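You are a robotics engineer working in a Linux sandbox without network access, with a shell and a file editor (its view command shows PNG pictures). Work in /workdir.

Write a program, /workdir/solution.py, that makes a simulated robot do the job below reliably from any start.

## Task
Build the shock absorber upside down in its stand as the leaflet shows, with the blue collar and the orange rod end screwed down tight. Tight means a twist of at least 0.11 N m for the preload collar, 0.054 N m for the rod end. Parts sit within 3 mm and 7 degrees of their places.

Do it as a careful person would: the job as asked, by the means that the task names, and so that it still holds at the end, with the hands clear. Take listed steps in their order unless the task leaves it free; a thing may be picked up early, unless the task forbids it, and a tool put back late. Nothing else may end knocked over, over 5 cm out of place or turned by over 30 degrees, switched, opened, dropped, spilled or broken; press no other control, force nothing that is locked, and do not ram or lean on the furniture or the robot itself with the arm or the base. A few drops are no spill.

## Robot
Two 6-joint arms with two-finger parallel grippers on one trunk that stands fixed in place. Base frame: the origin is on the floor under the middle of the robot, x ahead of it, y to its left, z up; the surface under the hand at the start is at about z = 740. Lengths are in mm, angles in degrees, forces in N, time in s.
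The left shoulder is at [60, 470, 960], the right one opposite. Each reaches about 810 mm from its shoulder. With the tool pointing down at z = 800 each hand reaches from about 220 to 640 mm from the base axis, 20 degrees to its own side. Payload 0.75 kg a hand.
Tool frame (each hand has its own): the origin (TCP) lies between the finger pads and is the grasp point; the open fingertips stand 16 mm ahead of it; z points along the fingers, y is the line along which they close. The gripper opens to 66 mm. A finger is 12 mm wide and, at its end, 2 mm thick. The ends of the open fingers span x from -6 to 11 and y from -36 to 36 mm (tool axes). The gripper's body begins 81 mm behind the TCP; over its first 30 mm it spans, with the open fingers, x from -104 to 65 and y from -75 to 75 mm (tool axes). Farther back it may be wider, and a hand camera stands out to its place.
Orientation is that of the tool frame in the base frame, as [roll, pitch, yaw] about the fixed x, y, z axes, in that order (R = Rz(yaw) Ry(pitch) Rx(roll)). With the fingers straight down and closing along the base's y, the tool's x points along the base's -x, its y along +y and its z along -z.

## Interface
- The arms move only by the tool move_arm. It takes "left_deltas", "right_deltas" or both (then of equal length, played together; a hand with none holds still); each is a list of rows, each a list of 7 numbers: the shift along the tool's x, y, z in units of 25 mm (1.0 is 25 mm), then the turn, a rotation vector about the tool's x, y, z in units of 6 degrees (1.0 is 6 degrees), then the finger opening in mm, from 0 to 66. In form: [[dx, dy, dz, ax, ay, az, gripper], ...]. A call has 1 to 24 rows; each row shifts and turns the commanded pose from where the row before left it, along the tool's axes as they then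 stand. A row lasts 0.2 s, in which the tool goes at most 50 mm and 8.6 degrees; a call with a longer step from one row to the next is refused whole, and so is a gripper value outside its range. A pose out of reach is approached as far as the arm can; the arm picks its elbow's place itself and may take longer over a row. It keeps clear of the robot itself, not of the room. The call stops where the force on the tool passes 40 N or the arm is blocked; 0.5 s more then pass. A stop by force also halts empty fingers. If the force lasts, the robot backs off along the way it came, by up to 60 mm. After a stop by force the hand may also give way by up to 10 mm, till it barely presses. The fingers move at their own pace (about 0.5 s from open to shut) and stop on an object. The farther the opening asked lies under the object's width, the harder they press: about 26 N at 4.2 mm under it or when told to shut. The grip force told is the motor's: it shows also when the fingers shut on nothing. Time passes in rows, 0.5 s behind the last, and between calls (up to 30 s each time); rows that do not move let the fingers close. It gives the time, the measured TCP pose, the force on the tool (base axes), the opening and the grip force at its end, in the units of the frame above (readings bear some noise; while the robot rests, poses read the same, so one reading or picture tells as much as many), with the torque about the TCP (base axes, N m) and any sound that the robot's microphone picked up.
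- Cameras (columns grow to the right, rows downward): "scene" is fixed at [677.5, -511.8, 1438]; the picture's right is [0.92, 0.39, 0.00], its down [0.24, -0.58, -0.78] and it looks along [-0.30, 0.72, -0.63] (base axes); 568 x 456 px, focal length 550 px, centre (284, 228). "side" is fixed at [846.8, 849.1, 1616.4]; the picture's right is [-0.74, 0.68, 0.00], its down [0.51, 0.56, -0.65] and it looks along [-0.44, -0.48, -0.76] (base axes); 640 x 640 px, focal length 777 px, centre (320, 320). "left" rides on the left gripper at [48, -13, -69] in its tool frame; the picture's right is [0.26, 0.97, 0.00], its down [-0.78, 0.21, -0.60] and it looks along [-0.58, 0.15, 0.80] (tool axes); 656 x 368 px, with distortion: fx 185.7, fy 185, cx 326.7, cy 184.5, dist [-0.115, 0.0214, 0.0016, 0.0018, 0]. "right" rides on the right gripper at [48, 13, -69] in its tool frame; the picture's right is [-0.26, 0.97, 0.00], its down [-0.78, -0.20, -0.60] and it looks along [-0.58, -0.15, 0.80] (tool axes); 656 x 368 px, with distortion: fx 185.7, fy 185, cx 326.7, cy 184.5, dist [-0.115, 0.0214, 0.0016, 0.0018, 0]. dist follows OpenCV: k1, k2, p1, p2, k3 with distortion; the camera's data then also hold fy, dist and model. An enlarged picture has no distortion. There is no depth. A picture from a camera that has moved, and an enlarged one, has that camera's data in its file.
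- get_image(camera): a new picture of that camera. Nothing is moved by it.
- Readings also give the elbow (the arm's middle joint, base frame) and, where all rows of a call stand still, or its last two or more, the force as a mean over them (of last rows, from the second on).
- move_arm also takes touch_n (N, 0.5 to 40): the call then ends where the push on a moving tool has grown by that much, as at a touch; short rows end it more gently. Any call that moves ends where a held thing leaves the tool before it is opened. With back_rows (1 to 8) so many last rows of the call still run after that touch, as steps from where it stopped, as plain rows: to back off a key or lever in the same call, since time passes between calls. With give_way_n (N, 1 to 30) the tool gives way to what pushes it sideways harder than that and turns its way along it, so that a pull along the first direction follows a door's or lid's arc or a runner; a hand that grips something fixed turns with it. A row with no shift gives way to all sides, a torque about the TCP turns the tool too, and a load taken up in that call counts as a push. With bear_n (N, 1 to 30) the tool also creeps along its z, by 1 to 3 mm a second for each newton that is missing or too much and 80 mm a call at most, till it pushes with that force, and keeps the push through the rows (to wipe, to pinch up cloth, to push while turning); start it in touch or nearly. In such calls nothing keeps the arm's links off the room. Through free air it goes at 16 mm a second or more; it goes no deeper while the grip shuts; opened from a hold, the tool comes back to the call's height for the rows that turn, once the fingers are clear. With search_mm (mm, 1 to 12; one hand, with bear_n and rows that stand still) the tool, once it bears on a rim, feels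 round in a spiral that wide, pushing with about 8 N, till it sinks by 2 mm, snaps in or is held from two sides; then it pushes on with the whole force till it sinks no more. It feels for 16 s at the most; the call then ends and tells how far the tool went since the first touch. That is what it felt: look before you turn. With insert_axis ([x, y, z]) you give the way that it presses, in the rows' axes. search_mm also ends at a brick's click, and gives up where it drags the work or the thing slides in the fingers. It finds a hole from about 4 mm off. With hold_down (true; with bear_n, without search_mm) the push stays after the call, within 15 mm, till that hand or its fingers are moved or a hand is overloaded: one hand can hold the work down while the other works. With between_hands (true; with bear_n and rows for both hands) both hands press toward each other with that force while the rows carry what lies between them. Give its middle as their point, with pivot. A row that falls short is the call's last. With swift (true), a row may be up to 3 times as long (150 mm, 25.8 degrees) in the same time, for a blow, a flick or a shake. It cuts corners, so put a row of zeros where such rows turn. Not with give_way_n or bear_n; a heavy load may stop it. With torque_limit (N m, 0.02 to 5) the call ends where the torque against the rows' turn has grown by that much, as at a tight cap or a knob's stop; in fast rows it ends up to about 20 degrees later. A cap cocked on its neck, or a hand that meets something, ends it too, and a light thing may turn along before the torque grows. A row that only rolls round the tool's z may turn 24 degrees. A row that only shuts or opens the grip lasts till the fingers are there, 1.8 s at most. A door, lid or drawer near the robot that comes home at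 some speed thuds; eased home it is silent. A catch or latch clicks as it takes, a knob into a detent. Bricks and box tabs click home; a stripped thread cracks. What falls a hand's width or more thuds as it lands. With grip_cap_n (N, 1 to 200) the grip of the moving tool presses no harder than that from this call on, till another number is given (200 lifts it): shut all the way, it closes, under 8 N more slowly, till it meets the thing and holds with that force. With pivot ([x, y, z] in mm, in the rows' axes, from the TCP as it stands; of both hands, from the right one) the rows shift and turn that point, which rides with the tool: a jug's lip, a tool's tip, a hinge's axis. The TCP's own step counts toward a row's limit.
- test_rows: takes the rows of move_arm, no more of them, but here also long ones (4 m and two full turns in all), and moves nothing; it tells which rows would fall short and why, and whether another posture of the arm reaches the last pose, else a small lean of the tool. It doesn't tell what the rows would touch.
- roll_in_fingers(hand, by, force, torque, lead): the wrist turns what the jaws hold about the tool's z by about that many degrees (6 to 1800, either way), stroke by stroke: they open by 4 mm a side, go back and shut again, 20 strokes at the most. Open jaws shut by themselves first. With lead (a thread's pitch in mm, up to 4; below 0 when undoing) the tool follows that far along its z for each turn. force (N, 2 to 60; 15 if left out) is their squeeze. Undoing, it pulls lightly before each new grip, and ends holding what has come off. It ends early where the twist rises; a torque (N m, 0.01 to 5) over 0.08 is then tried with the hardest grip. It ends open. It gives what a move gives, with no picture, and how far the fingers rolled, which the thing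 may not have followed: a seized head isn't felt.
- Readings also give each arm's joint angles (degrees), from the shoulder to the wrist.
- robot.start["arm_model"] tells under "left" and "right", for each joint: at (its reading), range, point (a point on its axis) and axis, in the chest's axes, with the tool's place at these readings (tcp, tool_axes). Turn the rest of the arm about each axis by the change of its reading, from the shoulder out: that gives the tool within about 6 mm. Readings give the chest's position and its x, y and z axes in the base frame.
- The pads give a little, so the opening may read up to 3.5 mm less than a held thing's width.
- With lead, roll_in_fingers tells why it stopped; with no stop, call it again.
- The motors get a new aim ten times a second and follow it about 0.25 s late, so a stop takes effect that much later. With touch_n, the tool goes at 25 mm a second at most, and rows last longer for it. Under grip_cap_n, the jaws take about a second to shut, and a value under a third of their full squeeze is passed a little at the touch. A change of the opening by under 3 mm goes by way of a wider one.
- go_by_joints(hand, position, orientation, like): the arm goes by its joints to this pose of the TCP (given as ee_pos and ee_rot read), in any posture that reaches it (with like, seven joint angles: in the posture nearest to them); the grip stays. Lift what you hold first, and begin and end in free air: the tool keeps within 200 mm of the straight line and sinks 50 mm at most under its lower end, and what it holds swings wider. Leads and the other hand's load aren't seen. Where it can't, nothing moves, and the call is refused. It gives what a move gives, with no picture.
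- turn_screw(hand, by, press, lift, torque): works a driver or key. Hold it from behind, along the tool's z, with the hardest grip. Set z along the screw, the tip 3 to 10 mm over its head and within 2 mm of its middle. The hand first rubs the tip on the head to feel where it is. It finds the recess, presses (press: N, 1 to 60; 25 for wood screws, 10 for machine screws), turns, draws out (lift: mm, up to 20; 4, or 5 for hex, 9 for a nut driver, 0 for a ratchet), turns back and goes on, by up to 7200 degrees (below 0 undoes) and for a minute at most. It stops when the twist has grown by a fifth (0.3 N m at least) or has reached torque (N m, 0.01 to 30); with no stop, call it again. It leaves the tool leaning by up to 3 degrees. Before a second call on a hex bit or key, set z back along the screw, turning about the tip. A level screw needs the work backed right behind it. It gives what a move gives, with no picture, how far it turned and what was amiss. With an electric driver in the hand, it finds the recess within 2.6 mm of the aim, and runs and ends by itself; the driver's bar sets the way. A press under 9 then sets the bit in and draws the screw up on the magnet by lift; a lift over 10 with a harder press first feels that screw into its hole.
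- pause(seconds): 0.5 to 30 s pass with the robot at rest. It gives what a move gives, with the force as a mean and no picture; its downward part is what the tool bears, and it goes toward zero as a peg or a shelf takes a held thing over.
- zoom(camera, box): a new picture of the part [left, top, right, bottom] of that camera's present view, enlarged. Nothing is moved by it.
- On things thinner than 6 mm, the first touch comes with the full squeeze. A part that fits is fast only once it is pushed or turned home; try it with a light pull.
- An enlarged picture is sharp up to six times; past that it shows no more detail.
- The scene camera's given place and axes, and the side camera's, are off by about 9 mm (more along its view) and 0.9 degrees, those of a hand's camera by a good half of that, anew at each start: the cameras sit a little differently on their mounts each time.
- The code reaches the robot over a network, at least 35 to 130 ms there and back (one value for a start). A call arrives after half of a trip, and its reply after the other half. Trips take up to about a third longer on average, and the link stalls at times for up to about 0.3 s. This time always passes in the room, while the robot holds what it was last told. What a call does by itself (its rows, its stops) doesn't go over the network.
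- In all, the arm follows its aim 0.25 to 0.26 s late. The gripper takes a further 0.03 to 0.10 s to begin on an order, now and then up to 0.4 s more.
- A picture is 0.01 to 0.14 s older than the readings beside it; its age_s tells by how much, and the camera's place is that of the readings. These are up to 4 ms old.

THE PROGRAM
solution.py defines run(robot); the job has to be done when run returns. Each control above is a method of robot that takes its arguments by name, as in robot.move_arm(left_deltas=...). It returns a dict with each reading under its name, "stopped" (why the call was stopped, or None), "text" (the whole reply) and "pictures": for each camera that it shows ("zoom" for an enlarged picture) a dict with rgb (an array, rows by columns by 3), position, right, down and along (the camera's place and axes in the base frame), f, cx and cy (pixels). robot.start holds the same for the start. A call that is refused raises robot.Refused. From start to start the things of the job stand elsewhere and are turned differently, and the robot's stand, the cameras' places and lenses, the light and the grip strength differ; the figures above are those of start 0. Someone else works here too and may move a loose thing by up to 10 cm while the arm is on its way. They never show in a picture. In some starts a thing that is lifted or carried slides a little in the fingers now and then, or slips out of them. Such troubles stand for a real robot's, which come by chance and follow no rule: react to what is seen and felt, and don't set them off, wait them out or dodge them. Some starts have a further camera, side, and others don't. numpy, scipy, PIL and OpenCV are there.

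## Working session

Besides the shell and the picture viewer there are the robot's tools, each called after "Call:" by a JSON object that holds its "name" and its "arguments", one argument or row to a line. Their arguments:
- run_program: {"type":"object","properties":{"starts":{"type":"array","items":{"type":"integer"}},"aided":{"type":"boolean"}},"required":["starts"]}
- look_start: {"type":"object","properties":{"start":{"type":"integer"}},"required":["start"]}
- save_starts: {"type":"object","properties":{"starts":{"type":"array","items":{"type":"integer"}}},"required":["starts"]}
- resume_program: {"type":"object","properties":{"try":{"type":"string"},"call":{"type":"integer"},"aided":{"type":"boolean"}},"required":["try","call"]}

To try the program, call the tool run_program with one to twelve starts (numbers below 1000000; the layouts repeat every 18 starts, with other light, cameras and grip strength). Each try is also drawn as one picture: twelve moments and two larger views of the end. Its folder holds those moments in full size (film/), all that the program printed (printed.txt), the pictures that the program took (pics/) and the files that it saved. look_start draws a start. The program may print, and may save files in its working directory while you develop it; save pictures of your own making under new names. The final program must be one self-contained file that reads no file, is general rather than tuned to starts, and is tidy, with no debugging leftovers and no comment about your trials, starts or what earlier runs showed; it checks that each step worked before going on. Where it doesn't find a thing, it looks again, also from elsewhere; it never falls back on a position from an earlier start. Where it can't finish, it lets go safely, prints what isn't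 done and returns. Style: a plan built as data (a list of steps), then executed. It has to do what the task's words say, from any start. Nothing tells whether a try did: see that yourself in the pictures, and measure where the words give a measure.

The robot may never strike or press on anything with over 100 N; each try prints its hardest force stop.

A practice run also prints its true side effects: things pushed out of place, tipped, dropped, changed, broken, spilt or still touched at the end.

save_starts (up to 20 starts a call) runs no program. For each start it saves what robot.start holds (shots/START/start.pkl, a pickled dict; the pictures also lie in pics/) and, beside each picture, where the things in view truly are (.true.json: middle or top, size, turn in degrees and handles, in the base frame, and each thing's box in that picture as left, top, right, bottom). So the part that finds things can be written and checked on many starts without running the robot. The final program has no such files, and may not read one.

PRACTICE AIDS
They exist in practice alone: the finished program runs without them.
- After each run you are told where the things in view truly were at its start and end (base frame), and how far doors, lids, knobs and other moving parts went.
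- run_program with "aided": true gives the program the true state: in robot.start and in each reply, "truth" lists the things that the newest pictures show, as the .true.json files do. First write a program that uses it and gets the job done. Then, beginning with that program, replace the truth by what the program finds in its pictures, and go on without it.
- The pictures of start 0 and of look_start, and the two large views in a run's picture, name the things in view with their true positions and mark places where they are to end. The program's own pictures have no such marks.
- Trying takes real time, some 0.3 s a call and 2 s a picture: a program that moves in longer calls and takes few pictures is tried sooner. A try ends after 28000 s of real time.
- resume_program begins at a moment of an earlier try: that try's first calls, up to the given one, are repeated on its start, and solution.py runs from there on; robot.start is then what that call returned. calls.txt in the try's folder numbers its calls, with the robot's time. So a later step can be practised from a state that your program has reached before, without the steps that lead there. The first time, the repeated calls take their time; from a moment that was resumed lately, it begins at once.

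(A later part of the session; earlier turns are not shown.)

```bash
cd /workdir; cat src/60_job.py
```

```text
# --------------------------------------------------------------------- job

# Where a hand looks out from, above everything on the bench: x, y to its own side, lean, and yaw to that side.
LOOKOUTS = ((300, 150, 0, -15), (380, 110, 5, -15), (430, 130, 15, -15))
TURNED_LOOKOUTS = ((390, 95, 0, 30), (440, 170, 0, -100))
FAR_LOOKOUTS = ((260, 330, 0, 0), (450, 330, 10, 0), (500, 220, 25, -30), (440, 170, 0, 150))
OVER_SHOCK = TABLE + 175
PARKED = (295, 380, 0, -25)
TILES = ((137, 0, 347, 180), (307, 0, 517, 180))
WIDE = (137, 0, 517, 210)
NEARBY = grid(range(-8, 9), range(-8, 9), [0]) * 1.5
GLIMPSED, SEEN, CLEARLY_SEEN = 0.2, 0.35, 0.55
# The shifts (along the camera's uncertain direction) and turns with which a part is offered to its place.
FEELING_FOR_SHAFT = ((0, 0), (0, 0), (1.5, 0), (-1.5, 0), (3, 0), (-3, 0))
FEELING_FOR_SLOT = ((0, 0), (0, 8), (0, -8), (2, 0), (-2, 0),
                    *((0, side * yaw) for yaw in range(19, 90, 13) for side in (1, -1)))


def lookout(arm, x, y, lean, yaw, height=1045):
    return shift([x, arm.side * y, height]) @ turn(Z, arm.side * yaw) @ turn(Y, -lean) @ DOWN


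class Job:
    def __init__(self, robot):
        self.arms = [Arm(robot, hand) for hand in ("left", "right")]
        self.bench = Bench()
        self.places = self.bench.places
        self.turned = {}
        self.free_twists = [0.03]   # read while a thread ran freely: the wrist's own friction

    # ---- moving about

    def travel(self, arm, goal):
        """Take an arm to a pose, with the other one out of the way."""
        for other in self.arms:
            if other is not arm:
                self.park(other)
        arm.follow(self.bench.route(arm, goal))

    def park(self, arm):
        goal = lookout(arm, *PARKED, height=1090)
        if norm(origin(arm.pose) - origin(goal)) > 30:
            arm.follow(self.bench.route(arm, goal))

    def raise_hands(self):
        for arm in self.arms:
            arm.rise(1060, 25)

    def let_go(self):
        for arm in self.arms:
            if arm.load:
                self.set_down(arm)

    def withdraw(self):
        for arm in self.arms:
            self.park(arm)

    # ---- looking

    def calibrate(self):
        sightings = []
        for arm in self.arms:
            mounted, before = False, len(sightings)
            for where in LOOKOUTS[::-1] + TURNED_LOOKOUTS:
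                self.travel(arm, lookout(arm, *where))
                mounted = mounted or arm.find_mount()
                wide = arm.view(WIDE)
                for kind in (STAND, HOLDER) if mounted else ():
                    sure, pose = spot(wide, kind)
                    if sure > GLIMPSED:
                        view = arm.look(carry(pose, kind.corners()), 8)
                        sure, pose = refine(view, kind, [pose], np.array([10, 10, 10, 4, 4, 4]))
                    if sure > CLEARLY_SEEN:
                        sightings.append((arm, kind, arm.pose, pose))
            if len(sightings) < before + 2:
                raise Trouble(f"the {arm.hand} camera saw too little of the stand and the holder")
        calibrate(sightings)

    def survey(self, *wanted):
        """Find all loose things; where a wanted one is missing, look from farther afield too."""
        loose = [kind for kind in (STAND, HOLDER, LEAFLET, BODY, SPRING, COLLAR, ROD_END, SEAT, BUMP_STOP)
                 if kind not in self.bench.built and (kind in PARTS or kind not in self.places)]
        views = []
        for lookouts in (LOOKOUTS, TURNED_LOOKOUTS + FAR_LOOKOUTS):
            for arm in sorted(self.arms, key=lambda arm: abs(origin(arm.pose)[1])):
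                arm.opening = 66
                for where in lookouts:
                    self.travel(arm, lookout(arm, *where))
                    views += [arm.view(box) for box in TILES]
            for kind in loose:
                self.places.pop(kind, None)
            missing = [kind for kind in loose if not self.recognise(kind, views) and kind in (wanted or loose)]
            if not missing:
                break
        self.bench.chart([view.behind(self.bench.blinds()) for view in views])
        if missing:
            raise Trouble("cannot find the " + ", ".join(kind.name for kind in missing))
        self.bench.builder = min(self.arms, key=lambda arm: arm.distance(origin(self.places[STAND])))

    def recognise(self, kind, views):
        """Note where these views best agree that a thing is. Gives whether it shows at all."""
        def allowed(point):
            return on_bench(point) and not (kind is COLLAR and self.bench.over(STAND, point, -22))

        def support(finding):
            return sum([sure for sure, pose in found if norm(kind.middle(pose - finding[1])) < 10][:3]) + finding[0]

        blinds = self.bench.blinds(kind) if kind in PARTS else []
        if kind in PARTS and LEAFLET in self.places:
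            blinds.append((LEAFLET.shape, self.places[LEAFLET]))
        found = [each for each in ranked(spot(view.behind(blinds), kind, allowed) for view in views) if each[0]]
        sure, pose = max(found, key=support, default=(0, None))
        if sure > SEEN:
            self.bench.note(kind, self.bench.rested(kind, pose) if kind in PARTS else levelled(pose))
        return sure > SEEN

    def examine(self, arm, kind, any_way_up=False):
        """Measure a loose thing from close by. Gives how far it is from how it was thought to lie."""
        old = self.places[kind]
        view = arm.look(carry(old, kind.corners()), 14).behind(self.bench.blinds(kind))
        guesses = list(old @ turn(Z, np.arange(0, 180, 20))) if kind is BODY and not upright(old) else [old]
        if any_way_up:
            middle = kind.middle(old)
            guesses += [shift([*middle[:2], self.bench.floor(middle)]) @ pose for pose in kind.attitudes(True)]

        def spread(guess):
            firm = upright(guess) and not (any_way_up and kind.may_lean())
            return np.array([5, 5, 0.3, 0.3, 0.3, 8 * (kind is not BODY)] if firm else [5, 5, 1, 5, 5, 15])

        sure, pose = ranked(refine(view, kind, [guess], spread(guess), shifts=NEARBY) for guess in guesses)[0]
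        if sure > SEEN:
            pose = pose @ turn(Z, 180 * (pose[:3, 0] @ old[:3, 0] < 0))
            self.bench.note(kind, self.bench.rested(kind, pose) if any_way_up else pose)
            tilt = angle_between(axis_of(self.places[kind]), axis_of(old))
            return max(norm(kind.middle(pose) - kind.middle(old)), tilt / 2)
        if not self.recognise(kind, [arm.view(WIDE)]):
            if kind in PARTS:
                del self.places[kind]
            raise Trouble(f"the {kind.name} is not where it was")
        return np.inf

    def examine_stand(self, arm):
        """Measure the stand, and so the shock in it, from where this arm is. Gives how far it has moved."""
        old = levelled(self.places[STAND])
        blinds, spread = self.bench.blinds() + arm.blinds(), np.array([5, 5, 3, 0.03, 0.03, 10])
        view = arm.look(carry(old, STAND.corners()), 10).behind(blinds)
        sure, pose = refine(view, STAND, [old], spread, 4, NEARBY)
        if sure < CLEARLY_SEEN:
            elsewhere, guess = spot(arm.look(carry(old, STAND.corners()), 110).behind(arm.blinds()), STAND)
            if elsewhere > GLIMPSED:
                view = arm.look(carry(guess, STAND.corners()), 10).behind(arm.blinds())
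                sure, pose = ranked([(sure, pose), refine(view, STAND, [levelled(guess)], spread, 4, NEARBY)])[0]
        if sure < SEEN:
            raise Trouble("the stand is not where it was")
        self.bench.note(STAND, pose)
        return norm(origin(levelled(pose) - old))

    def examine_shaft(self, arm):
        """Measure how the body leans in its slot."""
        body = self.bench.seated(BODY)
        view = arm.look(carry(body, BODY.corners()), 8).behind(self.bench.blinds(BODY) + arm.blinds())
        self.places[BODY] = fit([(view, DAMPER)], body, np.array([0.1, 0.1, 0.1, 0.2, 0.2, 0]), body, 1.5)

    def examine_load(self, arm):
        """Measure how the held part sits in the fingers. Gives by how many degrees it has swung in them."""
        kind = arm.load
        if not arm.holds():
            raise Trouble(f"the {kind.name} has slipped from the fingers")
        held, pad = arm.pose @ arm.load_pose, carry(arm.pose, HANDLING[kind].pad())
        view = arm.look(carry(held, kind.corners()), 8).behind(self.bench.blinds(kind))
        plumb = arm.pose @ turn(Y, heading(-arm.pose[2, [2, 0]]))
        swings, needed = [0], SEEN
        if arm.gap > 10:
            spread = [2, 0.1, 2, 0.1, 3, 0.1]
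            slides = 0.7 * grid(range(-7, 8), [0], range(-7, 32 if kind.height > 30 else 15))
            swings, needed = np.linspace(-30, 30, 2 * int(max(kind.height, 40) / 5) + 1), CLEARLY_SEEN
        elif kind in self.places:   # a narrow gap shows only one edge: trust the height while the part stands,
            spread, slides = [2, 0.05, 0, 0, 0, 0], 0.5 * np.outer(range(-6, 7), X)
        else:                       # and from then on take it to slide straight down
            spread, slides = [0, 0.05, 2, 0, 0, 0], 0.7 * np.outer(range(-4, 15), Z)
        sure, pose = refine(view, kind, [held], np.array(spread), 1.5, axes=plumb)
        if sure < 0.75:
            slides, tried = slides @ plumb[:3, :3].T, []
            for guess in turned_about(held, pad, np.outer(swings, plumb[:3, 1])):
                scores = view.boldness(kind.shape, guess, slides)
                tried.append((scores.max(), shift(slides[scores.argmax()]) @ guess))
            surer, guess = refine(view, kind, [each for _, each in ranked(tried)[:5]], np.array(spread), 1, axes=plumb)
            if surer > max(sure + 0.07, needed):
                sure, pose = surer, guess
        if sure > SEEN:
            arm.load_pose = inverse(arm.pose) @ pose
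        return angle_between(axis_of(held), axis_of(arm.pose @ arm.load_pose))

    def examine_mounted(self, arm, kind, heights):
        """Look for a part on the shock, about these heights over its place. Gives whether it is there."""
        seated = self.bench.seated(kind)
        guesses = seated @ shift(np.outer(heights, Z))
        view = arm.look(carry(guesses, kind.corners()), 10).behind(self.bench.blinds(kind))
        if kind is BODY:
            view.blinds.append((STAND.shape, self.places[STAND]))
        if kind is ROD_END:
            guesses = [guess @ turn(Z, yaw) for guess in guesses for yaw in kind.yaws]
        sure, pose = refine(view, kind, guesses, np.array([0.5, 0.5, 2, 0.5, 0.5, 15 * (kind is ROD_END)]))
        there = sure > SEEN and norm(origin(inverse(seated) @ pose)[:2]) < 4
        if there:
            self.places[kind] = pose
        return there

    def inspect(self, kind):
        """Look for a part on the shock, from several sides if need be. Gives its height over its place, or None."""
        arm = self.bench.builder
        heights = [HANDLING[kind].thread]
        for viewpoint in self.bench.viewpoints():
            self.travel(arm, viewpoint)
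            self.examine_stand(arm)
            if self.examine_mounted(arm, kind, heights):
                return origin(inverse(self.bench.seated(kind)) @ self.places[kind])[2]
            heights = np.arange(0, self.bench.way_in(kind) + 5, 5)
        return None

    # ---- taking and putting

    def choose_grasp(self, kind):
        """Take a part straight to its place where that is easy; else have either arm set it down handier first."""
        bench, handling = self.bench, HANDLING[kind]
        if kind is STAND:
            return bench.grasp(bench.builder, kind, lambda *_: (None, np.zeros(1)), 0, handling.lean)
        best = min((bench.grasp(arm, kind, bench.mounting_costs, 0, handling.lean)
                    for arm in (self.arms if kind is BODY else [bench.builder])), key=lambda grasp: grasp.cost)
        detour = 7 + min(10, bench.mounting_costs(bench.builder, kind, handling.grips(0)[:1])[1].min())
        for least_lean, most_lean in ((0, 60), (75, 145), (155, 180)):
            if best.cost < (np.inf if least_lean else detour + 1):
                break
            for arm in self.arms:
                grasp = bench.grasp(arm, kind, bench.resting_costs, least_lean, most_lean)
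                if grasp.cost + detour < best.cost:
                    best = replace(grasp, cost=grasp.cost + detour, direct=False)
        return best

    def approach(self, kind):
        """Bring open fingers close over a thing that has been seen twice in the same place."""
        moved = np.inf
        for _ in range(8):
            grasp = self.choose_grasp(kind)
            if grasp.arm is None:
                for arm in self.arms:
                    arm.snags.clear()
                if kind in PARTS:
                    del self.places[kind]
                raise Trouble(f"no hand can get at the {kind.name}")
            self.bench.note(kind, grasp.place)
            arm = grasp.arm
            arm.opening = float(HANDLING[kind].width(grasp.grip)) + 14
            self.travel(arm, backed(grasp.place @ grasp.grip, 90))
            if moved > 20:
                moved = self.examine(arm, kind, kind not in (STAND, BODY))
                if kind is BODY:
                    self.align_with_holder(arm)
                continue
            arm.move(backed(grasp.place @ grasp.grip, 28))
            moved = self.examine(arm, kind, kind.may_lean())
            if moved < 5:
                return grasp
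        raise Trouble(f"the {kind.name} does not stay put")

    def align_with_holder(self, arm):
        """A body standing in the holder hides its tab, which lies along the holder."""
        body = self.places[BODY]
        if axis_of(body)[2] > 0.9 and origin(body)[2] > TABLE + 3:
            holder = shift((origin(body) - carry(self.places[HOLDER], HOLDER.patch)) * [1, 1, 0]) @ self.places[HOLDER]
            view = arm.look(carry(holder, HOLDER.corners()), 14).behind(self.bench.blinds())
            sure, pose = refine(view, HOLDER, [holder], np.array([5, 5, 0.3, 0.3, 0.3, 8]))
            self.places[HOLDER] = pose if sure > SEEN else holder
            if sure < SEEN:
                self.recognise(HOLDER, [arm.view(WIDE)])
            self.places[BODY] = shift(origin(body)) @ turn(Z, yaw_of(self.places[HOLDER]))

    def take(self, kind):
        """Grip a thing where it lies."""
        grasp = self.approach(kind)
        arm, pad = grasp.arm, HANDLING[kind].pad()

        def goal():
            place = self.places[kind]
            if HANDLING[kind].is_round():
                place = shift(kind.middle(place) - kind.middle(grasp.place)) @ grasp.place
            return place @ grasp.grip

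        arm.settle(backed(goal(), 18), pad, 2)
        arm.move(backed(goal(), 5), 6)
        arm.settle(goal(), pad)
        if self.examine(arm, kind) > 5:
            raise Trouble(f"the {kind.name} has moved")
        arm.settle(goal(), pad)
        if carry(arm.pose - goal(), pad)[2] > 3.5 and len(arm.snags) < 2:
            arm.snags.append(arm.pose)
            raise Trouble(f"the fingers do not get down to the {kind.name}")
        held = inverse(arm.pose) @ goal() @ inverse(grasp.grip)
        held[1, 3] = inverse(grasp.grip)[1, 3]
        arm.pinch(HANDLING[kind].width(grasp.grip))
        arm.load, arm.load_pose = kind, held
        if not arm.holds():
            arm.snags.append(arm.pose)
            raise Trouble(f"the fingers missed the {kind.name}")
        return grasp

    def lift(self, arm):
        """Lift a part just gripped. Seen where it still stands, it also tells the hand's true height."""
        kind = arm.load
        self.examine_load(arm)
        place = self.places.pop(kind)
        if axis_of(place)[2] > 0.99:
            arm.trim(0.6 * np.clip(carry(place - arm.pose @ arm.load_pose, Z * HANDLING[kind].hold)[2], -4, 4))
        start, foot = arm.pose, origin(arm.load_pose)
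        for height in (6, 12, 18) if kind is BODY else ():
            arm.nudge(foot, carry(start, foot) - carry(arm.pose, foot), (origin(arm.pose) - origin(start))[2] - height)
        arm.move(arm.raised(start, origin(start)[2] + 35), 10)
        self.examine_load(arm)

    def set_down(self, arm):
        """Put the held part on a bare spot."""
        kind = arm.load
        for leeway in (5, 8, 14, 20, 30):
            grip = inverse(arm.load_pose)
            targets, costs = self.bench.resting_costs(arm, kind, backed(grip, np.c_[[0, 4, 12]]), 15)
            if np.isinf(costs.min()):
                targets, costs = self.bench.unloading_costs(arm)
            if np.isinf(costs.min()):
                break
            target = targets[(costs + [0, 10, 20]).min(1).argmin()]
            self.travel(arm, shift(Z * 30) @ target @ inverse(arm.load_pose))
            if self.examine_load(arm) > leeway:
                continue
            arm.move(shift(Z * 12) @ target @ inverse(arm.load_pose), 8)
            arm.lower(origin(arm.load_pose), shift(origin(target)), origin(target)[2] - 0.5, 3, 15)
            if origin(arm.pose @ arm.load_pose)[2] < origin(target)[2] + leeway:
                arm.release(14)
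                self.bench.note(kind, levelled(target) if axis_of(target)[2] > 0.5 else target)
                arm.move(backed(arm.pose, 50), 12)
                return
            self.bench.room = np.minimum(self.bench.room, norm(self.bench.CELLS - origin(target)) - 20)
            arm.rise(origin(arm.pose)[2] + 30)
        raise Trouble(f"the {kind.name} cannot be set down as it is held")

    def hover(self, arm):
        """Bring the held part over its place and measure both. Gives the turn in which it can go in, if any."""
        kind, bench = arm.load, self.bench
        for _ in range(4):
            targets, costs = bench.mounting_costs(arm, kind, inverse(arm.load_pose)[None])
            if np.isinf(costs.min()) or angle_between(axis_of(arm.load_pose), -Z) > HANDLING[kind].lean * 1.3 + 5:
                break
            target = targets[costs.argmin()]
            spin = inverse(bench.seated(kind)) @ target
            goal = hovering(target @ inverse(arm.load_pose), bench.way_in(kind) + 18)
            self.travel(arm, arm.raised(goal, 0))
            swung, moved = self.examine_load(arm), self.examine_stand(arm)
            if swung < 6 and moved < 15:
                return spin
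        return None

    def insert(self, arm):
        """Lower the held part into its place and let go of it there; feel about for it if need be."""
        kind, handling, way_in = arm.load, HANDLING[arm.load], self.bench.way_in(arm.load)

        def foot():
            return origin(inverse(self.bench.seated(kind)) @ arm.pose @ arm.load_pose)

        def lower(height, step, tolerance):
            line = shift(offset * unit(arm.pose[:3, 0] * [1, 1, 0])) @ self.bench.seated(kind)
            return arm.lower(origin(arm.load_pose), line, origin(line)[2] + height, step, tolerance)

        last_yaw = 0
        for offset, yaw in FEELING_FOR_SLOT if kind is BODY else FEELING_FOR_SHAFT:
            arm.load_pose, last_yaw = arm.load_pose @ turn(Z, yaw - last_yaw), yaw
            spin = self.hover(arm)
            if spin is None:
                break
            if kind is not BODY:
                self.examine_shaft(arm)
            entry = self.bench.seated(kind) @ shift(Z * (way_in + 12)) @ spin
            arm.move(arm.reaching(entry @ inverse(arm.load_pose)), 8)
            lower(way_in + 5, 4, 1.5)
            if self.examine_load(arm) < 6 and (foot()[2] > way_in or norm(foot()[:2]) < 2):
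                if lower(way_in - 4, 2.5, 0.6) and lower(handling.thread + 6, 8, 2):
                    lower(handling.thread + 0.5, 3, 1.2)
                self.examine_load(arm)
            if foot()[2] < handling.caught and norm(foot()[:2]) < (4 if kind is BODY else 5.5) + abs(offset):
                self.leave(arm)
                return
            arm.rise(origin(arm.pose)[2] + way_in + 14 - foot()[2])
        self.set_down(arm)
        raise Trouble(f"the {kind.name} does not go into its place")

    def leave(self, arm):
        """Let go of a part that is in its place; the rod end is first given a start on its thread."""
        kind = arm.load
        self.turned[kind] = 90 * (kind is ROD_END)
        if self.turned[kind]:
            arm.bear(7)
            arm.roll(self.turned[kind], 12)
        arm.bear(min(arm.push, 1))
        arm.release()
        arm.move(arm.reaching(backed(arm.pose, 30)), 10)
        arm.rise(OVER_SHOCK, 20)

    def come_down(self, kind):
        """Bring the builder's open fingers down over a part on the shock."""
        arm = self.bench.builder
        arm.opening = HANDLING[kind].opening()
        for _ in range(3):
            self.travel(arm, arm.raised(self.bench.stroke(kind)[0], OVER_SHOCK))
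            if self.examine_stand(arm) < 8:
                arm.move(arm.reaching(backed(self.bench.stroke(kind)[0], 12)), 15)
                return
        raise Trouble("the stand does not stay put")

    def grip_mounted(self, kind, tool):
        """Grip a part on the shock, with the hand turned like the pose tool."""
        arm, handling = self.bench.builder, HANDLING[kind]
        arm.roll(arm.linkage.angles(tool)[5] - arm.angles[5], 22)
        self.examine_stand(arm)
        self.examine_mounted(arm, kind, [origin(inverse(self.bench.seated(kind)) @ self.places[kind])[2]])
        tools = self.bench.rolling_costs(kind, self.places[kind])[0]
        arm.settle(shift(origin(tools[0]) - origin(tool)) @ tool, handling.pad() * Z, 1.2)
        arm.grip(0)
        if not -3.8 < arm.gap - handling.width(inverse(self.places[kind]) @ arm.pose) < 1.2:
            raise Trouble(f"the fingers missed the {kind.name}")

    def pull_off(self, kind):
        """Take a part that does not sit right off the shock again."""
        arm = self.bench.builder
        self.come_down(kind)
        self.grip_mounted(kind, self.bench.stroke(kind)[0])
        arm.load, arm.load_pose = kind, inverse(arm.pose) @ self.places.pop(kind)
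        self.bench.built = [part for part in self.bench.built if part is not kind]
        arm.rise(OVER_SHOCK + HANDLING[kind].hold)

    # ---- the steps

    def position_stand(self):
        """Slide the stand a little if the builder lacks the reach or the room to screw where it is."""
        if not self.bench.stand_shift().any():
            return
        arm = self.take(STAND).arm
        try:
            arm.drag(self.bench.stand_shift())
        finally:
            place = levelled(arm.pose @ arm.load_pose)
            self.bench.slid += origin(place - levelled(self.places[STAND]))
            self.bench.note(STAND, place)
        arm.release(30)
        arm.move(arm.raised(backed(arm.pose, 80), 0), 12)
        self.examine_stand(arm)

    def mount(self, kind):
        """Bring a part to its place on the shock and see that it is there."""
        for _ in range(10):
            holding = [arm for arm in self.arms if arm.load is kind]
            if holding:
                self.insert(holding[0])
                continue
            if kind not in self.places or self.bench.over(STAND, kind.middle(self.places[kind]), -30):
                self.places.pop(kind, None)
                height = self.inspect(kind)
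                if height is None:
                    self.survey(kind)
                elif height > HANDLING[kind].thread + 4:
                    self.pull_off(kind)
                else:
                    self.bench.built.append(kind)
                    return
                continue
            grasp = self.take(kind)
            self.lift(grasp.arm)
            if not grasp.direct:
                self.set_down(grasp.arm)
        raise Trouble(f"the {kind.name} is still not in its place")

    def tighten(self, kind):
        """Screw a part tight. If its thread does not take, put it on anew, overturned if its ends look alike."""
        arm = self.bench.builder
        if kind not in self.bench.built:
            self.mount(kind)
        if not self.screw_down(kind):
            self.pull_off(kind)
            if kind.reversible:
                arm.load_pose = kind.overturned(arm.load_pose)
            self.set_down(arm)
            raise Trouble(f"the {kind.name} turns without getting tight")

    def screw_down(self, kind):
        """Turn a part on the shock, stroke by stroke. Gives whether it became tight."""
        arm, handling = self.bench.builder, HANDLING[kind]
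        self.come_down(kind)
        resisted = 0
        for _ in range(40):
            to_go = handling.winding() - self.turned.setdefault(kind, 0)
            if to_go < -1080:
                break
            tool, length = self.bench.stroke(kind)
            self.grip_mounted(kind, tool)
            first, across = arm.angles[5], 90 * round((yaw_of(self.places[kind]) - yaw_of(arm.pose)) / 90)
            self.run_down(arm, first + min(length, to_go - 50))
            resisted = resisted + 1 if self.pull_tight(arm, handling, first + length, to_go) else 0
            self.turned[kind] += arm.angles[5] - first
            self.places[kind] = self.places[kind] @ turn(Z, yaw_of(arm.pose) + across - yaw_of(self.places[kind]))
            arm.bear(1)
            arm.grip(handling.opening())
            early = self.turned[kind] < handling.winding() - 150
            if resisted >= (2 if early else 1):
                arm.rise(OVER_SHOCK, 15)
                return True
        return False

    def run_down(self, arm, last):
        """Turn a part briskly along the free stretch of its thread, up to the tool roll last."""
        arm.bear(6)
        while arm.angles[5] < last - 3:
            if arm.roll(min(110, last - arm.angles[5]), 16, torque_limit=0.15):
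                return
            self.free_twists.append(arm.twist)

    def pull_tight(self, arm, handling, last, to_go):
        """Turn a part gently up to the tool roll last, holding the stand down. Gives whether it became tight.

        Once the thread is used up, less margin is asked for, since weak fingers slide first.
        """
        enough = handling.twist * (0.75 if to_go < 0 else 1)
        yaw, lowest, twists = yaw_of(self.places[STAND]), origin(arm.pose)[2] - 4, [0]
        while arm.angles[5] < last - 3 and (len(twists) < 6 or origin(arm.pose)[2] > lowest):
            arm.bear(max(arm.push, handling.press))
            arm.roll(min(3 if twists[-1] > 0.4 * handling.twist else 8, last - arm.angles[5]), 11)
            twists.append(arm.twist - np.median(self.free_twists))
            if min(twists[-2:]) > enough or twists[-1] > enough + 0.1:
                return True
            if twists[-1] > 0.4 * handling.twist or len(twists) % 3 == 0:
                self.examine_stand(arm)
                if wrap(yaw - yaw_of(self.places[STAND])) > 5:
                    return True
        return False

    def look_over(self):
        height = self.inspect(ROD_END)
        if height is None or abs(height) > 7:
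            raise Trouble("the rod end is not seen in its place")

    def recover(self):
        """After a trouble, open fingers that hold no loose part, and lift the hands clear."""
        for arm in self.arms:
            if arm.opening == 0 and (arm.load is STAND or not arm.holds()):
                arm.bear(min(arm.push, 2))
                arm.release(max(14, 40 - arm.gap))
            height = OVER_SHOCK + (HANDLING[arm.load].hold if arm.load else 0)
            if origin(arm.pose)[2] < height - 10:
                arm.rise(height, 12)


@dataclass(frozen=True)
class Step:
    what: str
    action: object
    arguments: tuple = ()
    tries: int = 6
    vital: bool = True


PLAN = [
    Step("raise the hands", Job.raise_hands),
    Step("calibrate cameras and arms", Job.calibrate, tries=2),
    Step("find the things", Job.survey, tries=2),
    Step("bring the stand within reach", Job.position_stand, vital=False),
    Step("put the shock body into the stand", Job.mount, (BODY,)),
    Step("put the preload collar on", Job.mount, (COLLAR,)),
    Step("screw the preload collar tight", Job.tighten, (COLLAR,)),
    Step("put the bump stop on", Job.mount, (BUMP_STOP,)),
    Step("put the coil spring on", Job.mount, (SPRING,)),
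    Step("put the spring seat on", Job.mount, (SEAT,)),
    Step("put the rod end on", Job.mount, (ROD_END,)),
    Step("screw the rod end tight", Job.tighten, (ROD_END,)),
    Step("look the finished shock over", Job.look_over, tries=2),
    Step("take the hands clear", Job.withdraw),
]
WIND_DOWN = [
    Step("put down what is held", Job.let_go, tries=2),
    Step("take the hands clear", Job.withdraw, tries=2),
]


def perform(robot, job, step):
    """Try a step until it works. Gives whether it did."""
    for attempt in range(step.tries + 1):
        try:
            if attempt:
                job.recover()
            if attempt < step.tries:
                step.action(job, *step.arguments)
                return True
        except (Trouble, robot.Refused) as trouble:
            print(f"{step.what}: {trouble}")
    return False


def run(robot):
    job = Job(robot)
    for number, step in enumerate(PLAN):
        if not perform(robot, job, step) and step.vital:
            for last_step in WIND_DOWN:
                perform(robot, job, last_step)
            print("Not done: " + "; ".join(step.what for step in PLAN[number:]))
            return
    print("The shock absorber is built.")
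```

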